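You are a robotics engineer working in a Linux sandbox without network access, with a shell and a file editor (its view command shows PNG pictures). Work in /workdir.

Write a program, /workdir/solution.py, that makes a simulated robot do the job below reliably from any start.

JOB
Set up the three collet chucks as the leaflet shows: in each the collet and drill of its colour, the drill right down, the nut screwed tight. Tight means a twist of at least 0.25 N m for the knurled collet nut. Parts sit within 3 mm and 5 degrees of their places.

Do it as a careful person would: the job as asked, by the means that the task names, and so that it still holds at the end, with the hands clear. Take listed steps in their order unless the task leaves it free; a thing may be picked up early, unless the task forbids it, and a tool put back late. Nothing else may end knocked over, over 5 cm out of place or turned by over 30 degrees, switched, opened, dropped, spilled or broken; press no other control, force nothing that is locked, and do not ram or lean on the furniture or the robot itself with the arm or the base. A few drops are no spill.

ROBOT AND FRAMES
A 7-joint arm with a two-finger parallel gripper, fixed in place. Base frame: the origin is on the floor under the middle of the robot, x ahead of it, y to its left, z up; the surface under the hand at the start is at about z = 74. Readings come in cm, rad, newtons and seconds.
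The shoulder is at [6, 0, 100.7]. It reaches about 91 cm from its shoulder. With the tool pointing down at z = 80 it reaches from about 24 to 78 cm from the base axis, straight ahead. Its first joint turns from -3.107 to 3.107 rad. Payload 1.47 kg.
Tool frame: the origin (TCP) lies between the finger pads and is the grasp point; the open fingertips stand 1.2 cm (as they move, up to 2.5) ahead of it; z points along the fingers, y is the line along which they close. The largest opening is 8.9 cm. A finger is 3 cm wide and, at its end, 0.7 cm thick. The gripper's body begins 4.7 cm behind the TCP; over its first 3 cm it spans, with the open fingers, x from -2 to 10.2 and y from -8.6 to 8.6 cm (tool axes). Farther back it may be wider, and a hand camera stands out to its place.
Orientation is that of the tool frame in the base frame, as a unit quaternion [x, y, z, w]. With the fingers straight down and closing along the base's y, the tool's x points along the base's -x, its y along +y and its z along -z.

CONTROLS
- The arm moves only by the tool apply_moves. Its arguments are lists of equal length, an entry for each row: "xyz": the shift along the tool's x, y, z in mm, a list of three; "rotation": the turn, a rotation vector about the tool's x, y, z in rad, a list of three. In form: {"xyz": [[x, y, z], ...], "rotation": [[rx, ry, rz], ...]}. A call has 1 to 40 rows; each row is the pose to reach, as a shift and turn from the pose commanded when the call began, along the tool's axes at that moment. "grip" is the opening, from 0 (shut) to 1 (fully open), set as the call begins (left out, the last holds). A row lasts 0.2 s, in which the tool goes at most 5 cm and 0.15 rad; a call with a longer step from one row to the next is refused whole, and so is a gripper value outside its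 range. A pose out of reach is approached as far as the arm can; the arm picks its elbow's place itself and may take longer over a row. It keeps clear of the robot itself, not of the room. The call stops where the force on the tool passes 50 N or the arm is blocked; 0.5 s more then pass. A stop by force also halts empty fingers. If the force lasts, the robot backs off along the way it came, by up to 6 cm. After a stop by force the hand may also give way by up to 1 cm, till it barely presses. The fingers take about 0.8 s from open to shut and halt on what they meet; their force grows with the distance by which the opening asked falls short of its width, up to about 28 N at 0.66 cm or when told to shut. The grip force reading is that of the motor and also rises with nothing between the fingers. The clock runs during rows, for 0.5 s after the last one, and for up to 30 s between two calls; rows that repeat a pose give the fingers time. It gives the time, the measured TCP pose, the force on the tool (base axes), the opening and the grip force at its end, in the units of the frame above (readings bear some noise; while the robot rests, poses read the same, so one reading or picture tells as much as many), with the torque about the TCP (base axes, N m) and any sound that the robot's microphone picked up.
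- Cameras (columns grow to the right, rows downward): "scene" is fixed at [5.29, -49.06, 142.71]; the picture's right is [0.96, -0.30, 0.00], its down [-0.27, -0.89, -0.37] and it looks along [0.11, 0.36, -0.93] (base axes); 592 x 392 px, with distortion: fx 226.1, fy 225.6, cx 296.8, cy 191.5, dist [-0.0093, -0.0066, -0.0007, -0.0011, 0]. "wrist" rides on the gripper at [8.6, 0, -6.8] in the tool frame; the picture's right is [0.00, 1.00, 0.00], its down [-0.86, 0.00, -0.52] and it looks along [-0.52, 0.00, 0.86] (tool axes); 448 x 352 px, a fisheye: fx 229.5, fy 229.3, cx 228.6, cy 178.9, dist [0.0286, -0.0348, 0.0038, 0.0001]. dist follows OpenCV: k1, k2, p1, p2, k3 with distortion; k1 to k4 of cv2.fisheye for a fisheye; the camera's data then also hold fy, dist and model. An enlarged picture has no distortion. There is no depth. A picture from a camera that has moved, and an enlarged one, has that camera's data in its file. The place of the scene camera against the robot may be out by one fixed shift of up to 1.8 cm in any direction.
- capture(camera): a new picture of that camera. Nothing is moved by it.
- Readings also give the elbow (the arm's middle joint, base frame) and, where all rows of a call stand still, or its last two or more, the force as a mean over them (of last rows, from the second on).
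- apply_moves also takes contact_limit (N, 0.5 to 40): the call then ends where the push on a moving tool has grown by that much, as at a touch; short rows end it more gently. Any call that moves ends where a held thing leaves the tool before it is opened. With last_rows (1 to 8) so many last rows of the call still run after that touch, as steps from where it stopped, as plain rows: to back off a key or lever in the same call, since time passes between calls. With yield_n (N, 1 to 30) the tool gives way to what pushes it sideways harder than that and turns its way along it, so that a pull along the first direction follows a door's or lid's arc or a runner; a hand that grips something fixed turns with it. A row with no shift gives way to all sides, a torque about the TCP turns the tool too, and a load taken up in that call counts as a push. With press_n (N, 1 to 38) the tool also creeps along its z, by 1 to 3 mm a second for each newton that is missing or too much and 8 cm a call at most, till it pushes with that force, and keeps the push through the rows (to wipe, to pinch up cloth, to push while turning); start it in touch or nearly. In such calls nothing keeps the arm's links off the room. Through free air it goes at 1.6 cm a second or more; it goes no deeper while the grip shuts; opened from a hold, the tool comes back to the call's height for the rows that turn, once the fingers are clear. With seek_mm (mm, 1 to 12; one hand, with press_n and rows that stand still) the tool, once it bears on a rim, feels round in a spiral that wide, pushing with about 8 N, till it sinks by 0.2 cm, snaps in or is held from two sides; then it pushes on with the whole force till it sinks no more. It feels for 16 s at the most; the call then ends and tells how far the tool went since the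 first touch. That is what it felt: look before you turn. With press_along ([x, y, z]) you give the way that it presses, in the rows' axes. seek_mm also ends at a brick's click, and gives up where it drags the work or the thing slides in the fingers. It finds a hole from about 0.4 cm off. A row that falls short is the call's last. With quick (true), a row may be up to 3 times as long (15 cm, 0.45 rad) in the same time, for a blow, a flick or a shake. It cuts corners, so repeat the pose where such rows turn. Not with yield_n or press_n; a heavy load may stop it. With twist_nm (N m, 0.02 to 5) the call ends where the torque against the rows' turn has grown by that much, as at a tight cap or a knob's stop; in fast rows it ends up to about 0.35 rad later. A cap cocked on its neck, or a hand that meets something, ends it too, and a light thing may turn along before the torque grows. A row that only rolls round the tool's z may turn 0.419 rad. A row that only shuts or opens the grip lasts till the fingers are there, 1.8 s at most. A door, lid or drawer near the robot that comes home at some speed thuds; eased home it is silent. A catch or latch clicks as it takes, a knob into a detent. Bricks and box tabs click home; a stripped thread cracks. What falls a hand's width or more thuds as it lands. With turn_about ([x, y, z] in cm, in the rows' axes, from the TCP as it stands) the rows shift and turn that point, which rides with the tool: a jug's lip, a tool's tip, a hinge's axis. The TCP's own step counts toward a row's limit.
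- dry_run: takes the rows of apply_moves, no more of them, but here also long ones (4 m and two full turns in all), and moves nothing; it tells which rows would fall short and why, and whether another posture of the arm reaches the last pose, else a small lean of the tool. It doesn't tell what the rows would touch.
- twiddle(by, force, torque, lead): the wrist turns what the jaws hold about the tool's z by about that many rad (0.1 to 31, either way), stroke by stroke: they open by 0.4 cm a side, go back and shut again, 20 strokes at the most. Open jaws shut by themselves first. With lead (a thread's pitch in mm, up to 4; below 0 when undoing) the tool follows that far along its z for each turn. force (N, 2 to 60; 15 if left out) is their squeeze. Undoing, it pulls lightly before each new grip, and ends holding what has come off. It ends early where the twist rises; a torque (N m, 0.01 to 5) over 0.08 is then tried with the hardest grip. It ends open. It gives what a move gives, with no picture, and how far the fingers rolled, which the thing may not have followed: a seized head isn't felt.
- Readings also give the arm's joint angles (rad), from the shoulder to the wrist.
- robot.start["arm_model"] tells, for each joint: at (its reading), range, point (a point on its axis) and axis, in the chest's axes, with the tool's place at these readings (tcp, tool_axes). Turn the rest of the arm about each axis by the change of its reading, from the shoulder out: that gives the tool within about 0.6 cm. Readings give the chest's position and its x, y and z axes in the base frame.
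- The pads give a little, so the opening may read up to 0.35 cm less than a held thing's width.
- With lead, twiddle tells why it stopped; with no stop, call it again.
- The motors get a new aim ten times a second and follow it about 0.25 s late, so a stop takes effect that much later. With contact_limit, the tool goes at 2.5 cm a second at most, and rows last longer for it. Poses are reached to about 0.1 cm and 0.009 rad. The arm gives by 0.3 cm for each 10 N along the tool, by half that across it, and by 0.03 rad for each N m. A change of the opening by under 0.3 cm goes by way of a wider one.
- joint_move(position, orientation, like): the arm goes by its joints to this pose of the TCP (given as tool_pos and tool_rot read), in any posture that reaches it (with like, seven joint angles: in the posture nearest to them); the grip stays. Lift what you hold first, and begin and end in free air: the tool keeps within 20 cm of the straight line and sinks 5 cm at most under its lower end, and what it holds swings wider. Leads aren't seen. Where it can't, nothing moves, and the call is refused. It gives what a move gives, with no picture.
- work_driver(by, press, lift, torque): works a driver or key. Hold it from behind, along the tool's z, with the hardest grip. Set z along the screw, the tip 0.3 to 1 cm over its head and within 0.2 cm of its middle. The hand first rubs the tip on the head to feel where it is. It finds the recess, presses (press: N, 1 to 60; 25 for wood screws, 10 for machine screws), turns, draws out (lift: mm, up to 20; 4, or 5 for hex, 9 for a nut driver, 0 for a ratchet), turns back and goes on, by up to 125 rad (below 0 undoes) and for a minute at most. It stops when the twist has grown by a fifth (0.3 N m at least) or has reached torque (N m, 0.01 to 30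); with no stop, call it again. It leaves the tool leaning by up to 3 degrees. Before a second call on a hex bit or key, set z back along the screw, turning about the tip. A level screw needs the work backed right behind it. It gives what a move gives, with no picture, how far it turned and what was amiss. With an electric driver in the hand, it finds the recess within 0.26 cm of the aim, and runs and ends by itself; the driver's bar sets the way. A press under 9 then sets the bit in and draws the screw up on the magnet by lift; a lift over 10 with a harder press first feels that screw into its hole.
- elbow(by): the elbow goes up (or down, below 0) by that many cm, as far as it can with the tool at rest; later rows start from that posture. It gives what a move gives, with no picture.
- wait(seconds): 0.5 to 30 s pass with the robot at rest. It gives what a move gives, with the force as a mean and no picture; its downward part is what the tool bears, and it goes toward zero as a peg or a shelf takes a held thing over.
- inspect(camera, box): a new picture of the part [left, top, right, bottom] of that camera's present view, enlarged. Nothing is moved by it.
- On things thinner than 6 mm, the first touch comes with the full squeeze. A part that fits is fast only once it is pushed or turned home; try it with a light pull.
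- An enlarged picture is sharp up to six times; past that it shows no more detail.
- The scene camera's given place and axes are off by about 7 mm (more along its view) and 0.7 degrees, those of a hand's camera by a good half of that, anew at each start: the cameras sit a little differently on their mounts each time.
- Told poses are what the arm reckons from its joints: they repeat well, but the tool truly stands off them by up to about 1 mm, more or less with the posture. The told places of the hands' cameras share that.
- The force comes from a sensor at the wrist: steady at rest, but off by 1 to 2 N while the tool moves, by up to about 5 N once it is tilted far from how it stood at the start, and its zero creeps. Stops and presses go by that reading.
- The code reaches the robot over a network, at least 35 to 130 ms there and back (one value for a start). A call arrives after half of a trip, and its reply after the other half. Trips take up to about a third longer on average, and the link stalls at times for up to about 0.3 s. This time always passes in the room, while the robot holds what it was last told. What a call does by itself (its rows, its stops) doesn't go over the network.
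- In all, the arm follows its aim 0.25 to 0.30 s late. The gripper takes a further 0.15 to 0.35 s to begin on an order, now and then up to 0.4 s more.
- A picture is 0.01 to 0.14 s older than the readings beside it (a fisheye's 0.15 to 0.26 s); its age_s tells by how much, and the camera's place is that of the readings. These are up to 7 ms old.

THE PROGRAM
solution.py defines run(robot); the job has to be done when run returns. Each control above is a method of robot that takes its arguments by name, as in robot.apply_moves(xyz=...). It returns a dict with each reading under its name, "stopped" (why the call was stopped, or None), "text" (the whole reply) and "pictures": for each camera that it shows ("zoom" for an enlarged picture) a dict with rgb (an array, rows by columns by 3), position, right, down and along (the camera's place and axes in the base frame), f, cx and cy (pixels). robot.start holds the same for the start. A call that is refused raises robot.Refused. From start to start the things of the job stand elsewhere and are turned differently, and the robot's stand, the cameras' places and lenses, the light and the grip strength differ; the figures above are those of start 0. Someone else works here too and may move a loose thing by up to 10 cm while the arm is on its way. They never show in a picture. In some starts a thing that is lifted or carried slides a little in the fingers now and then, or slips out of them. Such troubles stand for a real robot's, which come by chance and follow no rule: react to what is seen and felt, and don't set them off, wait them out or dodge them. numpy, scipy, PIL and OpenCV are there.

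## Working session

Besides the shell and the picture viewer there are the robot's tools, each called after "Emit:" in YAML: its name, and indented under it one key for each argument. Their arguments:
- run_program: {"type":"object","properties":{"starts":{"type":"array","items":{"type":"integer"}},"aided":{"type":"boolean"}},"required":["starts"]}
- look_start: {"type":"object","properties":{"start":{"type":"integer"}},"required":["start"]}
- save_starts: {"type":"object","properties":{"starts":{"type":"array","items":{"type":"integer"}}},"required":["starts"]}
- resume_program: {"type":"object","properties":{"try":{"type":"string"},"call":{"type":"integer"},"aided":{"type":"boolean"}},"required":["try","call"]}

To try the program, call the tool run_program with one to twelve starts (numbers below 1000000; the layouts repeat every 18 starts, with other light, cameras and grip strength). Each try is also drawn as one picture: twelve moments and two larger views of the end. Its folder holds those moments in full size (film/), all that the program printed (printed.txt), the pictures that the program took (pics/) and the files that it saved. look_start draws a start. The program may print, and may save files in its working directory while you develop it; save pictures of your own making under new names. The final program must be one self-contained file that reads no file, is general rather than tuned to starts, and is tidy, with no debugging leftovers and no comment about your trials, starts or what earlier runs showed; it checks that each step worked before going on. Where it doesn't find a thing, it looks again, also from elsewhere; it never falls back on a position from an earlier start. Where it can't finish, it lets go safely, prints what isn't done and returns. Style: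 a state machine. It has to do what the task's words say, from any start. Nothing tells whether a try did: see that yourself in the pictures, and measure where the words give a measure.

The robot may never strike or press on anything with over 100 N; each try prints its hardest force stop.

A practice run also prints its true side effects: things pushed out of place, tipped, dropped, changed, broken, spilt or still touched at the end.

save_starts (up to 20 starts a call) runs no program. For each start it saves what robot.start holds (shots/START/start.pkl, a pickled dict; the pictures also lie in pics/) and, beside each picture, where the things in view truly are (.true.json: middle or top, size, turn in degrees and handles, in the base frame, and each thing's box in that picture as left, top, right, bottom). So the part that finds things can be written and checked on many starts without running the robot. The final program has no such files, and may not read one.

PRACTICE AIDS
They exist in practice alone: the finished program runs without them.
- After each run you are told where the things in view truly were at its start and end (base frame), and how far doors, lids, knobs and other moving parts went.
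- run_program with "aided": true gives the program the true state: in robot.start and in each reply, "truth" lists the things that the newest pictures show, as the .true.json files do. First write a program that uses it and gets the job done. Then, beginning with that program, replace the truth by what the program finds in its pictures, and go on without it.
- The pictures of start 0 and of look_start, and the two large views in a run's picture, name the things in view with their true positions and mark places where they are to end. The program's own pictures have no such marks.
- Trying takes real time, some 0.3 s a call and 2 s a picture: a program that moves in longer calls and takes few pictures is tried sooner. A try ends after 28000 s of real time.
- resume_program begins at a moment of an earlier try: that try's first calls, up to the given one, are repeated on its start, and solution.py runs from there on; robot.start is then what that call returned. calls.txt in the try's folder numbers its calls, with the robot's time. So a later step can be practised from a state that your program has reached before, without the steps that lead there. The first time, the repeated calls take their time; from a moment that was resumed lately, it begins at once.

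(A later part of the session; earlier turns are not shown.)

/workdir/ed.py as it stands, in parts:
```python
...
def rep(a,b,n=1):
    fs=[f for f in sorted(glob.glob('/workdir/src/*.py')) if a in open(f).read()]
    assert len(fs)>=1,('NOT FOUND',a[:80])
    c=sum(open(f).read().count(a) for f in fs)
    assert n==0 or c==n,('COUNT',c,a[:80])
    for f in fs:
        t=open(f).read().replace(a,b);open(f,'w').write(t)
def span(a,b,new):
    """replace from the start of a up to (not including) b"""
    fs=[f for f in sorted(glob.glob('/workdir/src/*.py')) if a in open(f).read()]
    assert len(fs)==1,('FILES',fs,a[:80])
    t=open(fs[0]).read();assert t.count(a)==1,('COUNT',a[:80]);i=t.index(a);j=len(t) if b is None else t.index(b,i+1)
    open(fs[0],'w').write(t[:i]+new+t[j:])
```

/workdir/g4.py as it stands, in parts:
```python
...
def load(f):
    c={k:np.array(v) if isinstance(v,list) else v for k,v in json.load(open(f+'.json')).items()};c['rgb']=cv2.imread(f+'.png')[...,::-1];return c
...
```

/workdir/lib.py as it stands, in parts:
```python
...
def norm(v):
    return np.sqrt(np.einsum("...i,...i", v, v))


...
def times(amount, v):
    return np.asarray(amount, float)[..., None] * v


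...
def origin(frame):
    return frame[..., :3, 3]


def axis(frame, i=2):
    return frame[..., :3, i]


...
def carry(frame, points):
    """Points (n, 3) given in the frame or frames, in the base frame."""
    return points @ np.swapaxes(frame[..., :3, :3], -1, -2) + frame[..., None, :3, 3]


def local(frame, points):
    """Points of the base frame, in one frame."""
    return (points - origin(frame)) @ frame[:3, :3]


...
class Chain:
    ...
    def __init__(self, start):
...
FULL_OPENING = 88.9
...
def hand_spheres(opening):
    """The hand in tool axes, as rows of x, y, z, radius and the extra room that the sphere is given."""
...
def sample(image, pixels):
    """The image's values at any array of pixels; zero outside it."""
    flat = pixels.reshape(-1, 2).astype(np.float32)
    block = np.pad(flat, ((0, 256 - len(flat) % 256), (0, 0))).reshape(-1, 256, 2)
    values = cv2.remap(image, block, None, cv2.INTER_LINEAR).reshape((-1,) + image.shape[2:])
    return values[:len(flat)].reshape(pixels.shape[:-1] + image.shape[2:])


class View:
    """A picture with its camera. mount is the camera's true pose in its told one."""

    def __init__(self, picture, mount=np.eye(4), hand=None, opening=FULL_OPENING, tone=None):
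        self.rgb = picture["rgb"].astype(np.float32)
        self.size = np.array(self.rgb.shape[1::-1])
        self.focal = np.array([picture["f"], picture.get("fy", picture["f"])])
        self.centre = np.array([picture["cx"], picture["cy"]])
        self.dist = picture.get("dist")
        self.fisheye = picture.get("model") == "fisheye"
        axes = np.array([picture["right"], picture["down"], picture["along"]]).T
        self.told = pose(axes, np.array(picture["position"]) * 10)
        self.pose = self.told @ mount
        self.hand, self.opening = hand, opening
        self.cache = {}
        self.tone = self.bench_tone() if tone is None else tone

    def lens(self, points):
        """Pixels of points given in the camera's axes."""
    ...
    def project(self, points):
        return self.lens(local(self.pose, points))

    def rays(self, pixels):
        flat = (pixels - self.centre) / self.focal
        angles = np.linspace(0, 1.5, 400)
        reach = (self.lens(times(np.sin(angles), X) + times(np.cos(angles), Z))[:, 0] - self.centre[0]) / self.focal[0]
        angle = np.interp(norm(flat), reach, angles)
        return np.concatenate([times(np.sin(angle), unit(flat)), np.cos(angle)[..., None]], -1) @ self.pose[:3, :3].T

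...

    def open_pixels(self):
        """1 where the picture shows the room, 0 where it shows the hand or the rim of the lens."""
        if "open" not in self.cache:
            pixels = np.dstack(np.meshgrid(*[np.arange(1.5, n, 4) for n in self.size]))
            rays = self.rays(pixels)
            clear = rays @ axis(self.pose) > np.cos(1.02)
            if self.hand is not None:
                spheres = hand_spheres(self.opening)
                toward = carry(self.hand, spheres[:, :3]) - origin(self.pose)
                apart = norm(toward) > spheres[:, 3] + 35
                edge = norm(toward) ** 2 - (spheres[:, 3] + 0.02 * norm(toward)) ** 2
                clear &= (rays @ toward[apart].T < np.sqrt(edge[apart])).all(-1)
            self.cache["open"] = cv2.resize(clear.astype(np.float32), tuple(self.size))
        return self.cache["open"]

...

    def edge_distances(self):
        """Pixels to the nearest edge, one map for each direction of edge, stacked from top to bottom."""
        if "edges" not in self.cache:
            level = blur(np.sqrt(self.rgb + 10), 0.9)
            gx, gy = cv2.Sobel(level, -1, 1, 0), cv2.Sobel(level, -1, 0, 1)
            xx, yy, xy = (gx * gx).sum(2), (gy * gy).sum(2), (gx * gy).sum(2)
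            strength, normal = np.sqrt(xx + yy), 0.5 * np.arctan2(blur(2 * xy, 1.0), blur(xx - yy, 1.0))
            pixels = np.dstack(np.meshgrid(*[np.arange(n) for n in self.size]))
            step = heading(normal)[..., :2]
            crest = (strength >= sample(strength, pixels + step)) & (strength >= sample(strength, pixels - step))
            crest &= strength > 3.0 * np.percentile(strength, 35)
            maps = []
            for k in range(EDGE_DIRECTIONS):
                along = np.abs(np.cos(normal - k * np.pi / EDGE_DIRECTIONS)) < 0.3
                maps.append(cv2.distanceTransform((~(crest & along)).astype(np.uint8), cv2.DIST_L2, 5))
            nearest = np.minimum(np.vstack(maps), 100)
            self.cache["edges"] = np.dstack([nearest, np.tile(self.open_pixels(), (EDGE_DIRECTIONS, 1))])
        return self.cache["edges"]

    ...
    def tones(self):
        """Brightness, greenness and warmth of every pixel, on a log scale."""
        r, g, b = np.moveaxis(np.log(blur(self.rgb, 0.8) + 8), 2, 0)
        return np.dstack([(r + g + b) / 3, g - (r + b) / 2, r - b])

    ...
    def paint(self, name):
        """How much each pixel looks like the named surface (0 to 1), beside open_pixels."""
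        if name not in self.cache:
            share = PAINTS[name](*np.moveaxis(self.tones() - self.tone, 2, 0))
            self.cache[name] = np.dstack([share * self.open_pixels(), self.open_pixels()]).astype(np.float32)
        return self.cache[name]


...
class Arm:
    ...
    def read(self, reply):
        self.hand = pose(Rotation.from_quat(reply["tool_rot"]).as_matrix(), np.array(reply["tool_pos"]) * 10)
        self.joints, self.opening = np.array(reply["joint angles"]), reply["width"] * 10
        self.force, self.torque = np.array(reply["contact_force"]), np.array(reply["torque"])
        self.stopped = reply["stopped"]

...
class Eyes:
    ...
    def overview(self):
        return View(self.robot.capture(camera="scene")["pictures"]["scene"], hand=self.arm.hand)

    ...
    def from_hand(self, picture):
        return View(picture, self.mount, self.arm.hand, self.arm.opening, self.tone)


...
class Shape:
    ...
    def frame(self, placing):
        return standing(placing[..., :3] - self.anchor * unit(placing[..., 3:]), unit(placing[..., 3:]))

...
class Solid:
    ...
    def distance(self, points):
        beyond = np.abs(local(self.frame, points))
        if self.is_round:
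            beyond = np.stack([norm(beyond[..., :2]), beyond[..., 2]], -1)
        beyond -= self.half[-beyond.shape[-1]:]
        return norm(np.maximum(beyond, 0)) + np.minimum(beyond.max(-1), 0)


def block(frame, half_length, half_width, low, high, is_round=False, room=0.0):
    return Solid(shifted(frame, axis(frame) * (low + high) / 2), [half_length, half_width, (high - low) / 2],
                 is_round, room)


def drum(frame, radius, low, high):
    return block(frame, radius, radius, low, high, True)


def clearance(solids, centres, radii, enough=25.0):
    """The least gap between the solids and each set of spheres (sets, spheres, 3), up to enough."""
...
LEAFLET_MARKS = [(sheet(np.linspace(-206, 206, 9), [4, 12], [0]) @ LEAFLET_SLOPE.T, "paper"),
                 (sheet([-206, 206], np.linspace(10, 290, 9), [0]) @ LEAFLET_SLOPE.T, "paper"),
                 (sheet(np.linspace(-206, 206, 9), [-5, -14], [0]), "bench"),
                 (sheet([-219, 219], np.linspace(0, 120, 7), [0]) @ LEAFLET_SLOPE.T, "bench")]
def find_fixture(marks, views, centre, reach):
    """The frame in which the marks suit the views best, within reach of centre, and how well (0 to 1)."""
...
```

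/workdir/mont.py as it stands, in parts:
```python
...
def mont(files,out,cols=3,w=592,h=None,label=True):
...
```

```bash
cd /workdir && cat src/45_find.py; cat dev_collect.py; cat t7.py; cat build.py ed.py
```

```text
def rims_of(plate):
    return carry(plate, sheet([-CHUCK_PITCH, 0, CHUCK_PITCH], [0], [RIM_HEIGHT]))


def upright(points):
    return np.concatenate([points, np.broadcast_to(Z, points.shape)], -1)


def sight_rims(view, plate, reach):
    """The chucks whose rims the view shows plainly, as pairs of the chuck's number and the rim's place."""
    def rims(shifts):
        return rims_of(shifted(swung(plate, shifts[..., 3], origin(plate)), shifts[..., :3]))

    def score(shifts, progress):
        found = CHUCK.score([view], upright(rims(shifts)).reshape(-1, 6), 2.0 * 0.25 ** progress)
        return found.reshape(shifts.shape[:-1] + (3,)).sum(-1)

    steps = np.arange(-reach, reach + 1, 3)
    shifts = np.stack(grid(steps, steps, [0], np.linspace(-1, 1, 5) * reach / 250), 1)
    best, scores = climb(score, shifts[np.argsort(-score(shifts, 0))[:4]], [2, 2, 4, 0.02], 11)
    sights = []
    for number, rim in enumerate(rims(best[scores.argmax()])):
        frame = CHUCK.fit([view], upright(rim), [0.5, 0.5, 0.5, 0, 0, 0], pull=0.5, rounds=6)[0][0]
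        if view.shows(rim) and CHUCK.quality([view], frame) > 0.45:
            sights.append((number, origin(frame)))
    return sights


def calibrate(sightings, plate):
    """The hand camera's mount and the plate's frame that best explain (view, chuck's number, place) sightings.

    Also gives the typical miss in mm."""
    told = np.array([view.told for view, _, _ in sightings])
    seen = np.array([local(view.pose, place) for view, _, place in sightings])
    numbers = [number for _, number, _ in sightings]

    def unpack(x):
        return pose(turn(x[3:6] / 500), x[:3]), shifted(swung(plate, x[9] / 100, origin(plate)), x[6:9])

    def misses(x):
        mount, frame = unpack(x)
        cameras = told @ mount
        expected = np.einsum("nij,ni->nj", cameras[:, :3, :3], rims_of(frame)[numbers] - origin(cameras))
        return times(norm(seen), unit(expected) - unit(seen))

    fit = least_squares(lambda x: np.r_[misses(x).ravel(), x[:6] / 15, x[6:] / 100], np.zeros(10),
                        loss="soft_l1", f_scale=0.5)
    return *unpack(fit.x), np.median(norm(misses(fit.x)))


def fluted_end_up(shape, views, frame):
    """The drill's frame, turned end for end if the rougher side of its band lies toward the foot."""
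    roughness = np.zeros(2)
    for view in views:
        across = unit(np.cross(axis(frame), origin(frame) - origin(view.pose))) * shape.radius
        spots = (origin(frame) + times(shape.anchor + np.outer([-1, 1], np.arange(9, 38, 1.5)), axis(frame))[:, None]
                 + times([[-0.6], [-0.3], [0], [0.3], [0.6]], across))
        if view.shows(spots).all():
            levels = sample(blur(np.log(view.rgb.mean(2) + 15), 0.8), view.project(spots))
            roughness += np.abs(np.diff(levels)).mean((1, 2))
    placing = shape.placing(frame)
    return shape.frame(placing * [1, 1, 1, -1, -1, -1]) if roughness[0] > 1.25 * roughness[1] else frame


class Part:
    def __init__(self, kind, colour, shape):
        self.kind, self.colour, self.shape = kind, colour, shape
        self.frame = None       # None while its place is unknown
        self.chuck = None       # the chuck in which it sits

    def __str__(self):
        return f"{self.colour} {self.kind}" if self.colour else self.kind

    def solid(self):
        return drum(self.frame, self.shape.radius, 0, self.shape.height)

    def middle(self):
        return origin(self.frame) + axis(self.frame) * self.shape.height / 2


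class Chuck:
    def __init__(self, colour, rim):
        self.colour, self.rim = colour, rim
        self.parts = {}
        self.tight = False

    def seat(self, kind):
        """Where the foot of such a part comes to rest."""
        return self.rim - Z * (NUT_START if kind == "nut" else SEAT_DEPTH)

    def mouth(self):
        """The highest point of the chuck and of what is in it."""
        return self.rim + Z * max([0] + [part.shape.height - SEAT_DEPTH for part in self.parts.values()])


class Cell:
    """What is known of the bench and the things on it."""

    GOOD_FIT = 0.5

    def __init__(self, plate, shoulder):
        self.shoulder = shoulder
        self.plate = plate if axis(plate, 1) @ (origin(plate) - shoulder) > 0 else swung(plate, np.pi, origin(plate))
        self.bench = self.stand = self.leaflet = None
        self.chucks = []
        self.parts = [Part("collet", c, collet_shape(c, DRILL_SIZES[c][0])) for c in COLOURS]
        self.parts += [Part("drill", c, drill_shape(c, *DRILL_SIZES[c])) for c in COLOURS]
        self.parts += [Part("nut", None, NUT) for _ in COLOURS]

    @property
    def level(self):
        return self.plate[2, 3]

    def spot(self, along, back, height):
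        return carry(self.plate, np.array([[along, back, height]]))[0]

    def loose(self):
        return [part for part in self.parts if part.chuck is None]

    def plate_solids(self):
        solids = [block(self.plate, 146, 46, 0, 9), block(self.plate, 140, 36, 9, 14), block(self.plate, 118, 41, 0, 46)]
        for rim in rims_of(self.plate):
            solids += [drum(standing(rim), 31.5, -52, -33), drum(standing(rim), 17.8, -34, 0)]
        return solids

    def stand_solids(self):
        return [] if self.stand is None else [block(self.stand, 86, 31, 0, 33, room=1)]

    def leaflet_solids(self):
        if self.leaflet is None:
            return []
        face = self.leaflet @ pose(LEAFLET_SLOPE, LEAFLET_SLOPE @ Y * LEAFLET_LENGTH / 2)
        return [block(face, LEAFLET_HALF_WIDTH, LEAFLET_LENGTH / 2, -8, 0, room=7)]

    def walls(self):
        """A wall is taken to stand behind the bench and at each of its ends."""
        frame, (length, width, _) = self.bench.frame, self.bench.half
        sides = (axis(frame, 0), length), (-axis(frame, 0), length), (axis(frame, 1), width)
        return [block(pose(turn(bearing(outward) * Z), origin(frame) + outward * (half + 200)), 200, 1500, 0, 1500,
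                      room=5) for outward, half in sides]

    def solids(self, without=None):
        parts = [part.solid() for part in self.parts if part.frame is not None and part is not without]
        return [self.bench, *self.walls(), *self.plate_solids(), *self.stand_solids(), *self.leaflet_solids(), *parts]

    def map_furniture(self, views):
        """Finds the bench's edges, the leaflet and the drill stand. True if all are known."""
        if self.bench is None:
            self.bench = find_bench(views, self.plate)
        leaflet, fit = find_fixture(LEAFLET_MARKS, views, origin(self.plate), 550)
        self.leaflet = leaflet if fit > 0.55 else self.leaflet
        stand, fit = find_fixture(STAND_MARKS, views, origin(self.plate), 600)
        self.stand = stand if fit > 0.5 else self.stand
        return all(thing is not None for thing in (self.bench, self.leaflet, self.stand))

    def read_labels(self, views):
        """Gives each chuck the colour of the label below it. True if there is one of each."""
        labels = carry(self.plate, sheet(np.arange(-26, 27, 4), [-40], [17, 24, 31])) + (
            rims_of(self.plate) - rims_of(self.plate)[1])[:, None]
        shares = [sum(sample(view.paint(colour), view.project(labels))[..., 0].mean(1) for view in views)
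                  for colour in COLOURS]
        self.chucks = [Chuck(COLOURS[i], rim) for i, rim in zip(np.argmax(shares, 0), rims_of(self.plate))]
        return len({chuck.colour for chuck in self.chucks}) == len(COLOURS)

    def in_sight(self, eyes, target, without=None):
        """Whether nothing known stands between each of the eyes and the target."""
        line = target + times(np.arange(8, 250, 6), unit(np.atleast_2d(eyes) - target)[:, None])
        return clearance(self.solids(without)[4:], line, 0.0, 5.0) > -1

    def views_of(self, part, point, views):
        """The nearest few of the views that show the point."""
        views = sorted((view for view in views if view.shows(point)), key=lambda view: -view.scale(point))
        plain = [view for view in views if self.in_sight(origin(view.pose), point, part)[0]]
        return (plain or views)[:3]

    def fit_part(self, part, views, point):
        """The pose of the part that suits the views best with its anchor near the point, and its quality.

        Poses in which it rests on the bench or in the stand are preferred to ones in which it leans on something."""
        shape = part.shape
        views = self.views_of(part, point, views)
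        if not views:
            return None, 0.0
        floor = self.level + (STAND_FLOOR if part.kind == "drill" else 0)
        level = heading(np.linspace(0, 2 * np.pi, 36, endpoint=False))
        sway = 0.02 if part.kind == "drill" else 0
        families = [([Z], [floor + shape.anchor], [2, 2, 0, sway, sway, 0]),
                    ([-Z], [floor + shape.height - shape.anchor], [2, 2, 0, sway, sway, 0]),
                    (level, [self.level + shape.radius], [2, 2, 0, 0.08, 0.08, 0]),
                    (unit(np.vstack([level[::2] + rise * Z for rise in (-3, -1, -0.35, 0, 0.35, 1, 3)])),
                     point[2] + np.array([-4, 4]), [3, 3, 3, 0.13, 0.13, 0.13])]
        starts, spreads = [], []
        for axes, heights, spread in families:
            steps = np.linspace(-1, 1, 5 if len(axes) == 1 else 2) * (1 + shape.radius / (3 if len(axes) == 1 else 8))
            places = sheet(point[0] + steps, point[1] + steps, heights)
            placings = np.hstack([np.repeat(places, len(axes), 0), np.tile(axes, (len(places), 1))])
            if abs(heights[0] - point[2]) < 30:
                best = placings[np.argsort(-shape.score(views, placings, 2.5))[:1 if len(axes) == 1 else 2]]
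                if len(axes) > 1:
                    best = np.vstack([best, best[:1] * [1, 1, 1, -1, -1, -1]])
                starts += list(best)
                spreads += [spread] * len(best)
        frames, scores = shape.fit(views, np.array(starts), np.array(spreads, float), rounds=11)
        frame = frames[(scores - 0.12 * np.abs(scores) * (np.array(spreads)[:, 2] > 0)).argmax()]
        if part.kind == "drill" and abs(frame[2, 2]) < 0.8:
            frame = fluted_end_up(shape, views, frame)
        return frame, shape.quality(views, frame, self.hidden_height(part, frame))

    def hidden_height(self, part, frame):
        """Up to which of its own heights the part is inside the stand or a chuck."""
        foot = origin(frame)
        if frame[2, 2] > 0.95 and part.kind != "nut":
            for chuck in self.chucks:
                if norm((chuck.rim - foot)[:2]) < 6:
                    return chuck.rim[2] - foot[2] + (COLLET_HEIGHT - SEAT_DEPTH) * (part.kind == "drill")
            if any(stand.distance(foot) < 0 for stand in self.stand_solids()):
                return self.level + 32 - foot[2]
        return -np.inf

    def follow_part(self, part, views, spread=1.5):
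        """Refines the pose of a part that is expected where it was. Gives the pose and its quality."""
        sway = 0.015 if part.kind == "drill" or abs(part.frame[2, 2]) < 0.999 else 0
        above = self.hidden_height(part, part.frame)
        frames, _ = part.shape.fit(views, part.shape.placing(part.frame), [spread, spread, 0.3, sway, sway, sway / 4],
                                   above, pull=1.0)
        return frames[0], part.shape.quality(views, frames[0], above)

    def candidates(self, part, views, space):
        """Places, likeliest first, at which the views agree on paint of the part that nothing known explains."""
        known = [other.solid() for other in self.parts if other.frame is not None] + self.leaflet_solids()
        known += [drum(standing(chuck.rim), 19, -13, 0) for chuck in self.chucks]
        known += (self.plate_solids() + self.stand_solids() if part.kind == "nut"
                  else [block(shifted(self.plate, -40 * axis(self.plate, 1)), 112, 2, 11, 38)])
        points, pixels = space
        votes = 0
        for view, where in zip(views, pixels):
            unexplained = ~view.cover([solid.corners for solid in known], 1)
            votes = votes + sample(view.paint(part.colour or "dark") * unexplained[..., None], where)
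        share = votes[..., 0] / (votes[..., 1] + 0.7)
        share = ndimage.gaussian_filter(share, np.array([0.14, 0.14, 0.04]) * part.shape.radius)
        for _ in range(5):
            peak = np.unravel_index(share.argmax(), share.shape)
            if share[peak] < 0.03:
                return
            yield points[peak]
            share[norm((points - points[peak]) * [1, 1, 0.5]) < 12 + part.shape.radius] = 0

    def find_parts(self, views):
        """Brings the poses of all loose parts up to date; those that can't be found are left without one."""
        for part in self.loose():
            if part.frame is not None:
                near = self.views_of(part, part.shape.placing(part.frame)[:3], views)
                if near and self.follow_part(part, near)[1] < self.GOOD_FIT:
                    part.frame = None
        missing = [part for part in self.loose() if part.frame is None]
        if not missing:
            return
        spans = [np.arange(6 - half, half - 6, 3.0) for half in self.bench.half[:2]]
        heights = self.bench.half[2] + np.array([5, 13, 22, 31, 42, 54, 68, 84, 102, 122])
        points = carry(self.bench.frame, sheet(*spans, heights)).reshape(len(spans[0]), len(spans[1]), -1, 3)
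        space = points, [view.project(points).astype(np.float32) for view in views]
        for part in missing:
            fits = [(None, self.GOOD_FIT)]
            for point in self.candidates(part, views, space):
                fits.append(self.fit_part(part, views, point))
                dbg("  cand", str(part), point.round(), "q %.2f" % fits[-1][1], fits[-1][0] is not None and (origin(fits[-1][0]).round(), axis(fits[-1][0]).round(2)))  #D
                if fits[-1][1] > self.GOOD_FIT + 0.1:
                    break
            part.frame = max(fits, key=lambda fit: fit[1])[0]


import pickle
def run(robot):
    log=[]
    np.set_printoptions(suppress=True,precision=3,linewidth=200)
    arm=Arm(robot);truth={}
    orig=View.__init__
    def init(self,picture,mount=np.eye(4),hand=None,opening=FULL_OPENING,tone=None):
        orig(self,picture,mount,hand,opening,tone);log.append(dict(tag=tag[0],pic=picture,hand=hand,w=opening,q=arm.joints))
    View.__init__=init;tag=['first']
    cap=robot.capture
    eyes=Eyes(robot,arm);views=[eyes.overview(),eyes.lens]
    T,sc=find_fixture(PLATE_MARKS,views,np.array([60,0,740.]),900)
    if axis(T,1)@(origin(T)-arm.chain.shoulder)<0:T=swung(T,np.pi,origin(T))
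    sgn=-np.sign(arm.joints[6])
    def at(x,y,z,rel): return from_coords(np.r_[carry(T,np.array([[x,y,z]]))[0],0,0,rel])
    def go(H):
        arm.move(H);o=[np.r_[origin(arm.hand)-origin(H),1000*turn_vector(arm.hand[:3,:3]@H[:3,:3].T)]]
        for k in range(2):
            arm.read(robot.wait(seconds=0.5));o.append(np.r_[origin(arm.hand)-origin(H),1000*turn_vector(arm.hand[:3,:3]@H[:3,:3].T)])
        print(*[x.round(1) for x in o],file=open('dbg.txt','a'))
    H=at(0,-130,360,2.6*sgn);arm.unwind(H)
    tag[0]='scene';eyes.overview();tr=[]
    for x,y,rel in((0,-100,2.6*sgn),(-280,-20,2.6*sgn),(-200,-60,1.57*sgn),(200,-120,1.57*sgn),(250,-120,0),(150,-100,-1.57*sgn),(-250,-60,-1.57*sgn)):
        go(at(x,y,250,rel));tag[0]='wide';eyes.wide();tr.append(robot.wait(seconds=0.5).get('truth'))
    tag[0]='cal';c=origin(T)+96*Z
    for rel,tilt,off,dist in((-2.7,0,.4,220),(-1.6,.5,.15,200),(-1.57,0,.5,170),(-1.0,-.4,.1,200),(0,0,.3,280),(0,.5,.3,170),(1.0,-.4,.1,200),(1.57,0,.5,170),(1.6,.5,.15,200),(2.7,0,.3,300)):
        R=hand_axes(bearing(c)+rel*sgn,tilt);H=pose(R,c-R@(origin(eyes.on_hand)+dist*np.array([-np.sin(off),0,np.cos(off)])))
        go(H);eyes.close_up(c+np.outer([-77,77],axis(T,0)),45)
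    pickle.dump(dict(log=log,T=T,truth=tr),open('log.pkl','wb'))
from lib import *
import lib,pickle,time,sys
np.set_printoptions(suppress=True,precision=2,linewidth=200)
for n in (2,5,7,8,9,14):
    D=pickle.load(open(f'runs/015_start{n}/log.pkl','rb'));t=time.time()
    W=[View(l['pic'],D['M'],l['hand'],l['w']) for l in D['log'] if l['tag']=='wide']
    for w in W:w.tone=W[0].tone
    c=Cell(D['P'],np.array([60,0,1007.]));ok=c.map_furniture(W),c.read_labels(W);t1=time.time()
    TR={(x['name'],tuple(x['centre'])):x for k in D['truth'] for x in k}.values()
    st=[x for x in TR if x['name']=='drill stand'][0];lf=[x for x in TR if x['name']=='leaflet'][0]
    print(n,ok,[k.colour for k in c.chucks],c.bench.half,local(c.plate,origin(c.bench.frame)),'stand',local(c.stand,np.array(st['centre'])*10),round(np.degrees(bearing(axis(c.stand,0)))-st['yaw'],1),'leaf',local(c.leaflet,np.array(lf['centre'])*10),round(np.degrees(bearing(axis(c.leaflet,0)))-lf['yaw'],1))
    out=[];lib.DBG[0]=lambda *a:out.append(a);c.find_parts(W);s=''
    for p in c.parts:
        if p.frame is None:s+=f' [{p}: NONE]';[print(*a) for a in out if a[1]==str(p)];continue
        e=min(norm(np.array(x['centre'])*10-p.middle()) for x in TR if x['name'].endswith(p.kind) and x['name'].startswith(p.colour or ''))
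        s+=' [%s %.1f z%.2f q%.2f]'%(str(p)[0]+p.kind[0],e,p.frame[2,2],c.follow_part(p,c.views_of(p,p.shape.placing(p.frame)[:3],W))[1])
    print(s,len(out),'%.1f %.1f'%(t1-t,time.time()-t1))
import glob,sys,re
def build(final=False,extra=None,out='solution.py'):
    t=''.join(open(f).read() for f in sorted(glob.glob('/workdir/src/*.py')))
    if final: t=''.join(l for l in t.splitlines(True) if not l.rstrip().endswith('#D'))
    for e in extra or []: t+='\n\n'+open(e).read()
    open('/workdir/'+out,'w').write(t)
if __name__=='__main__':
    if sys.argv[1]=='final': build(True)
    elif sys.argv[1]=='lib': build(False,None,'lib.py')
    else: build(False,sys.argv[1:]); build(False,None,'lib.py')
import glob
def rep(a,b,n=1):
    fs=[f for f in sorted(glob.glob('/workdir/src/*.py')) if a in open(f).read()]
    assert len(fs)>=1,('NOT FOUND',a[:80])
    c=sum(open(f).read().count(a) for f in fs)
    assert n==0 or c==n,('COUNT',c,a[:80])
    for f in fs:
        t=open(f).read().replace(a,b);open(f,'w').write(t)
def span(a,b,new):
    """replace from the start of a up to (not including) b"""
    fs=[f for f in sorted(glob.glob('/workdir/src/*.py')) if a in open(f).read()]
    assert len(fs)==1,('FILES',fs,a[:80])
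    t=open(fs[0]).read();assert t.count(a)==1,('COUNT',a[:80]);i=t.index(a);j=len(t) if b is None else t.index(b,i+1)
    open(fs[0],'w').write(t[:i]+new+t[j:])
```

```bash
cd /workdir; cat mont.py; ls runs runs/015_start2
```

```text
import sys,cv2,numpy as np
def mont(files,out,cols=3,w=592,h=None,label=True):
    ims=[cv2.imread(f) if isinstance(f,str) else f for f in files]
    ims=[cv2.resize(i,(w,int(i.shape[0]*w/i.shape[1])),interpolation=cv2.INTER_CUBIC) for i in ims]
    h=h or max(i.shape[0] for i in ims)
    rows=(len(ims)+cols-1)//cols
    o=np.zeros((rows*h,cols*w,3),np.uint8)
    for k,i in enumerate(ims):
        i=i[:h].copy()
        if label and isinstance(files[k],str): cv2.putText(i,files[k].split('/')[-1][:-4],(3,14),0,0.5,(0,255,255),1)
        o[k//cols*h:k//cols*h+i.shape[0],k%cols*w:k%cols*w+w]=i
    cv2.imwrite(out,o)
if __name__=='__main__':
    mont(sys.argv[4:],sys.argv[1],int(sys.argv[2]),int(sys.argv[3]))
runs:
002_start1
003_start16
004_start16
006_start16
007_start34
008_start34
009_start34
010_start1
010_start13
010_start14
010_start16
010_start3
010_start4
010_start7
010_start8
011_start16
011_start4
011_start8
012_start34
013_start34
014_start0
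014_start14
014_start2
014_start5
014_start7
014_start9
015_start14
015_start2
015_start5
015_start7
015_start8
015_start9

runs/015_start2:
calls.txt
dbg.txt
film
film.png
log.pkl
pics
printed.txt
solution.py
```

View /workdir/start0/pics/000_scene.png

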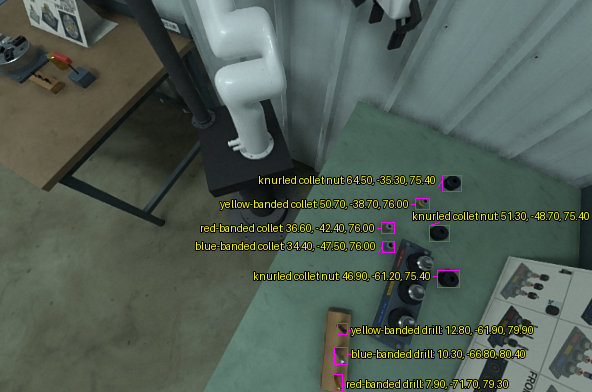

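```bash
cd /workdir && python3 build.py lib && cat > v1.py <<'E'
import pickle,sys,numpy as np
from mont import mont
D=pickle.load(open(f'runs/015_start{sys.argv[1]}/log.pkl','rb'))
ims=[l['pic']['rgb'][...,::-1].copy() for l in D['log'] if l['tag'] in('wide','scene')]
mont(ims,'pics/m.png',4,448)
print([ (l['tag'],l['pic']['rgb'].shape) for l in D['log']])
E
python3 v1.py 9; cat > v2.py <<'E'
from lib import *
import json,glob,pickle
np.set_printoptions(suppress=True,precision=0,linewidth=220)
print(glob.glob('shots/0/*'),glob.glob('shots/0/pics/*'))
print(open(glob.glob('shots/0/pics/*scene*.true.json')[0]).read()[:900])
E
python3 v2.py
```

```text
[('first', (352, 448, 3)), ('first', (392, 592, 3)), ('scene', (392, 592, 3)), ('wide', (352, 448, 3)), ('wide', (352, 448, 3)), ('wide', (352, 448, 3)), ('wide', (352, 448, 3)), ('wide', (352, 448, 3)), ('wide', (352, 448, 3)), ('wide', (352, 448, 3)), ('cal', (448, 448, 3)), ('cal', (448, 448, 3)), ('cal', (448, 448, 3)), ('cal', (448, 448, 3)), ('cal', (448, 448, 3)), ('cal', (448, 448, 3)), ('cal', (448, 448, 3)), ('cal', (448, 448, 3)), ('cal', (448, 448, 3)), ('cal', (448, 448, 3))]
['shots/0/start.pkl', 'shots/0/pics'] ['shots/0/pics/000_wrist.true.json', 'shots/0/pics/000_scene.png', 'shots/0/pics/000_wrist.json', 'shots/0/pics/000_scene.json', 'shots/0/pics/000_scene.true.json', 'shots/0/pics/000_wrist.png']
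{"time_s": 0.0, "things": [{"name": "red-banded collet", "centre": [36.6, -42.4, 76.0], "size": [2.6, 2.6, 4.1], "yaw": 51.0, "tilt": 0, "foot_top_z": [74.0, 78.1], "box": [381, 222, 394, 233]}, {"name": "red-banded drill", "centre": [7.9, -71.7, 79.3], "size": [0.8, 0.8, 9.4], "yaw": -116.0, "tilt": 0, "foot_top_z": [74.6, 84.0], "box": [333, 374, 342, 391]}, {"name": "yellow-banded collet", "centre": [50.7, -38.7, 76.0], "size": [2.6, 2.6, 4.1], "yaw": 19.0, "tilt": 0, "foot_top_z": [74.0, 78.1], "box": [415, 198, 429, 209]}, {"name": "yellow-banded drill", "centre": [12.8, -61.9, 79.9], "size": [1.0, 1.0, 10.6], "yaw": -116.0, "tilt": 0, "foot_top_z": [74.6, 85.2], "box": [337, 323, 347, 334]}, {"name": "blue-banded collet", "centre": [34.4, -47.5, 76.0], "size": [2.6, 2.6, 4.1], "yaw": -54.0, "tilt": 0, "foot_top_z": [74.0, 78.1], "box": [382, 241, 394, 252]}, {"name": "blue-banded d
```

View /workdir/pics/m.png

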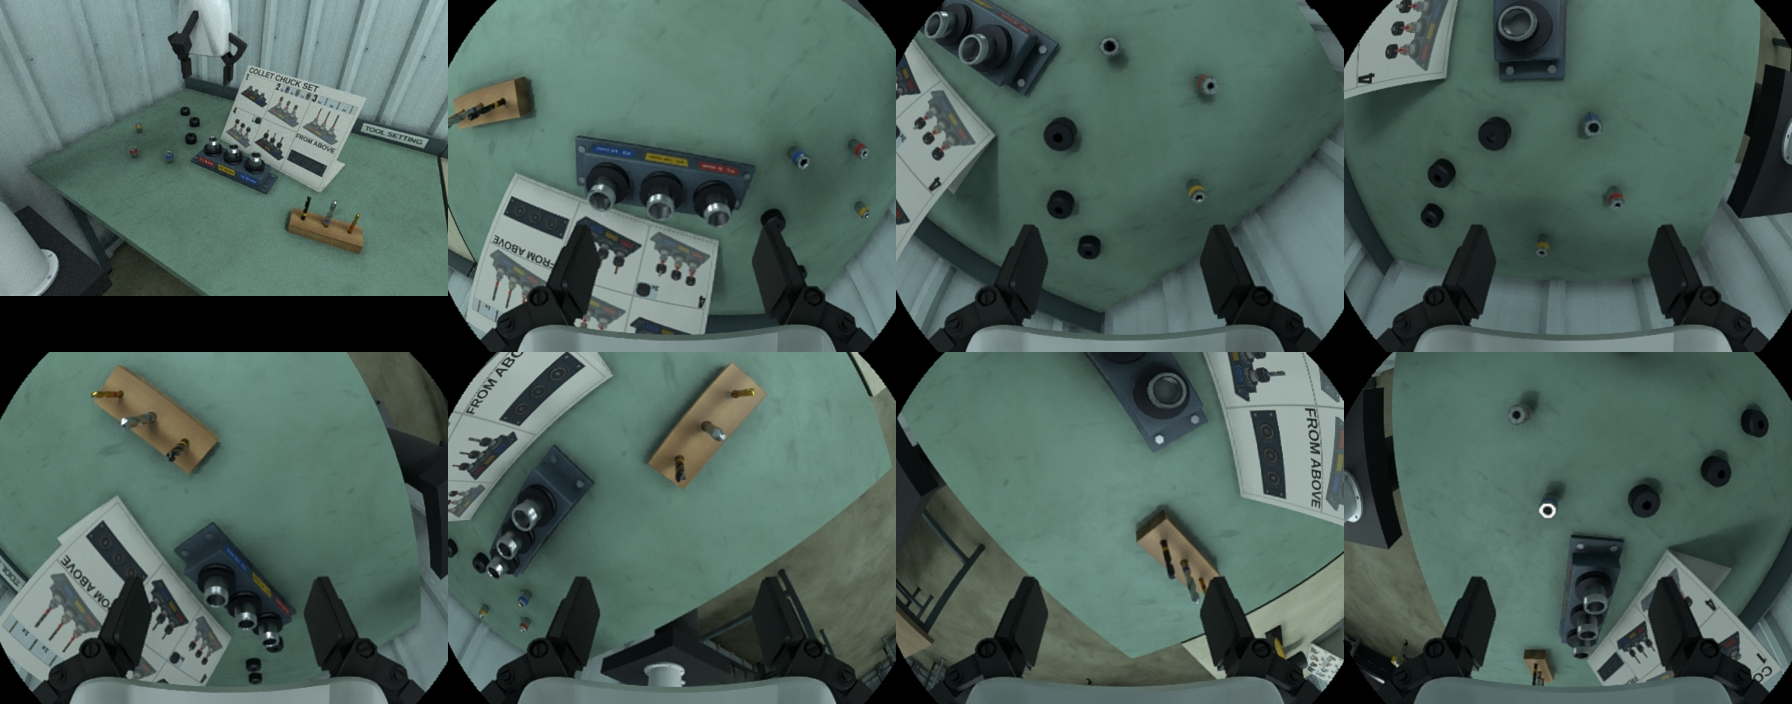

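```bash
cd /workdir && cat > e1.py <<'E'
from ed import *
span('    def open_pixels(self):','    def edge_distances(self):','''    def ray_grid(self):
        """The rays of every fourth pixel."""
        if "rays" not in self.cache:
            self.cache["rays"] = self.rays(np.dstack(np.meshgrid(*[np.arange(1.5, n, 4) for n in self.size])))
        return self.cache["rays"]

    def full_size(self, coarse):
        return cv2.resize(coarse.astype(np.float32), tuple(self.size))

    def open_pixels(self):
        """1 where the picture shows the room, 0 where it shows the hand or the rim of the lens."""
        if "open" not in self.cache:
            clear = self.ray_grid() @ axis(self.pose) > np.cos(1.02)
            spheres = hand_spheres(self.opening)
            toward = carry(self.hand, spheres[:, :3]) - origin(self.pose)
            apart = norm(toward) > spheres[:, 3] + 35
            edge = norm(toward) ** 2 - (spheres[:, 3] + 0.02 * norm(toward)) ** 2
            clear &= (self.ray_grid() @ toward[apart].T < np.sqrt(edge[apart])).all(-1)
            self.cache["open"] = self.full_size(clear)
        return self.cache["open"]

    def shows(self, points):
        return sample(self.open_pixels(), self.project(points)) > 0.9

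    def cover(self, solids, grow=0.0):
        """The share of each pixel that the solids take up."""
        keys = [(solid.corners.tobytes(), grow) for solid in solids]
        for key, solid in zip(keys, solids):
            if key not in self.cache:
                self.cache[key] = solid.meets(origin(self.pose), self.ray_grid(), grow)
        return self.full_size(np.any([self.cache[key] for key in keys], 0))

''')
rep('''        return norm(np.maximum(beyond, 0)) + np.minimum(beyond.max(-1), 0)
''','''        return norm(np.maximum(beyond, 0)) + np.minimum(beyond.max(-1), 0)

    def meets(self, point, rays, grow=0.0):
        """Which of the rays from the point run into the solid."""
        start, along = local(self.frame, point), rays @ self.frame[:3, :3] + 1e-9
        middle, half = -start / along, (self.half + grow) / np.abs(along)
        enter, leave = np.maximum((middle - half).max(-1), 0), (middle + half).min(-1)
        if not self.is_round:
            return enter < leave
        flat = along[..., :2]
        nearest = np.clip(-(flat @ start[:2]) / norm(flat) ** 2, enter, leave)
        return (enter < leave) & (norm(start[:2] + times(nearest, flat)) < self.half[0] + grow)
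''')
rep('def __init__(self, picture, mount=np.eye(4), hand=None, opening=FULL_OPENING, tone=None):','def __init__(self, picture, hand, opening, mount=np.eye(4), tone=None):')
rep('''["scene"], hand=self.arm.hand)''','''["scene"], self.arm.hand, self.arm.opening)''')
rep('return View(picture, self.mount, self.arm.hand, self.arm.opening, self.tone)','return View(picture, self.arm.hand, self.arm.opening, self.mount, self.tone)')
E
python3 e1.py; python3 build.py lib; cat > t8.py <<'E'
from lib import *
import pickle
from mont import mont
np.set_printoptions(suppress=True,precision=2,linewidth=200)
ims=[]
for n in (2,5,7,8,9,14):
    D=pickle.load(open(f'runs/015_start{n}/log.pkl','rb'))
    W=[View(l['pic'],l['hand'],l['w'],D['M']) for l in D['log'] if l['tag']=='wide']
    print(n,[w.tone for w in W[:4]])
    for w in W:w.tone=W[0].tone
    T,s=find_fixture(LEAFLET_MARKS,W,origin(D['P']),550)
    pts=carry(T,np.vstack([LEAFLET_MARKS[0][0],LEAFLET_MARKS[1][0]]))
    t=np.vstack([sample(w.tones()-w.tone,w.project(pts))[w.shows(pts)] for w in W])
    print('  ',round(s,2),np.percentile(t,[20,50,80],axis=0).T.ravel())
    ims+=[W[0].rgb[...,::-1].astype(np.uint8),np.dstack([W[0].paint(k)[...,0]*255 for k in('paper','bench','dark')]).astype(np.uint8)]
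mont(ims,'pics/m.png',4,380)
E
python3 t8.py
```

```text
2 [array([ 4.62,  0.23, -0.18], dtype=float32), array([ 4.44,  0.24, -0.18], dtype=float32), array([ 4.45,  0.23, -0.18], dtype=float32), array([ 4.69,  0.23, -0.18], dtype=float32)]
   0.78 [ 0.25  0.31  0.39 -0.13 -0.12 -0.12  0.12  0.12  0.12]
5 [array([ 4.69,  0.22, -0.23], dtype=float32), array([ 4.58,  0.22, -0.24], dtype=float32), array([ 4.61,  0.22, -0.23], dtype=float32), array([ 4.79,  0.22, -0.23], dtype=float32)]
   0.59 [ 0.13  0.21  0.29 -0.13 -0.12 -0.11  0.11  0.11  0.12]
7 [array([ 4.66,  0.19, -0.22], dtype=float32), array([ 4.44,  0.2 , -0.22], dtype=float32), array([ 4.56,  0.2 , -0.22], dtype=float32), array([ 4.75,  0.19, -0.22], dtype=float32)]
   0.65 [ 0.19  0.28  0.36 -0.12 -0.12 -0.12  0.11  0.11  0.12]
8 [array([ 4.39,  0.22, -0.25], dtype=float32), array([ 4.21,  0.23, -0.26], dtype=float32), array([ 4.27,  0.22, -0.25], dtype=float32), array([ 4.45,  0.22, -0.25], dtype=float32)]
   0.71 [ 0.28  0.36  0.43 -0.13 -0.13 -0.12  0.11  0.12  0.13]
9 [array([ 4.78,  0.2 , -0.19], dtype=float32), array([ 4.56,  0.2 , -0.2 ], dtype=float32), array([ 4.55,  0.2 , -0.19], dtype=float32), array([ 4.73,  0.2 , -0.19], dtype=float32)]
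   0.48 [-0.06  0.22  0.34 -0.14 -0.13 -0.01 -0.    0.12  0.13]
14 [array([ 4.48,  0.21, -0.1 ], dtype=float32), array([ 4.35,  0.22, -0.1 ], dtype=float32), array([ 4.46,  0.21, -0.1 ], dtype=float32), array([ 4.51,  0.21, -0.1 ], dtype=float32)]
   0.74 [ 0.25  0.35  0.42 -0.13 -0.13 -0.12  0.11  0.11  0.12]
```

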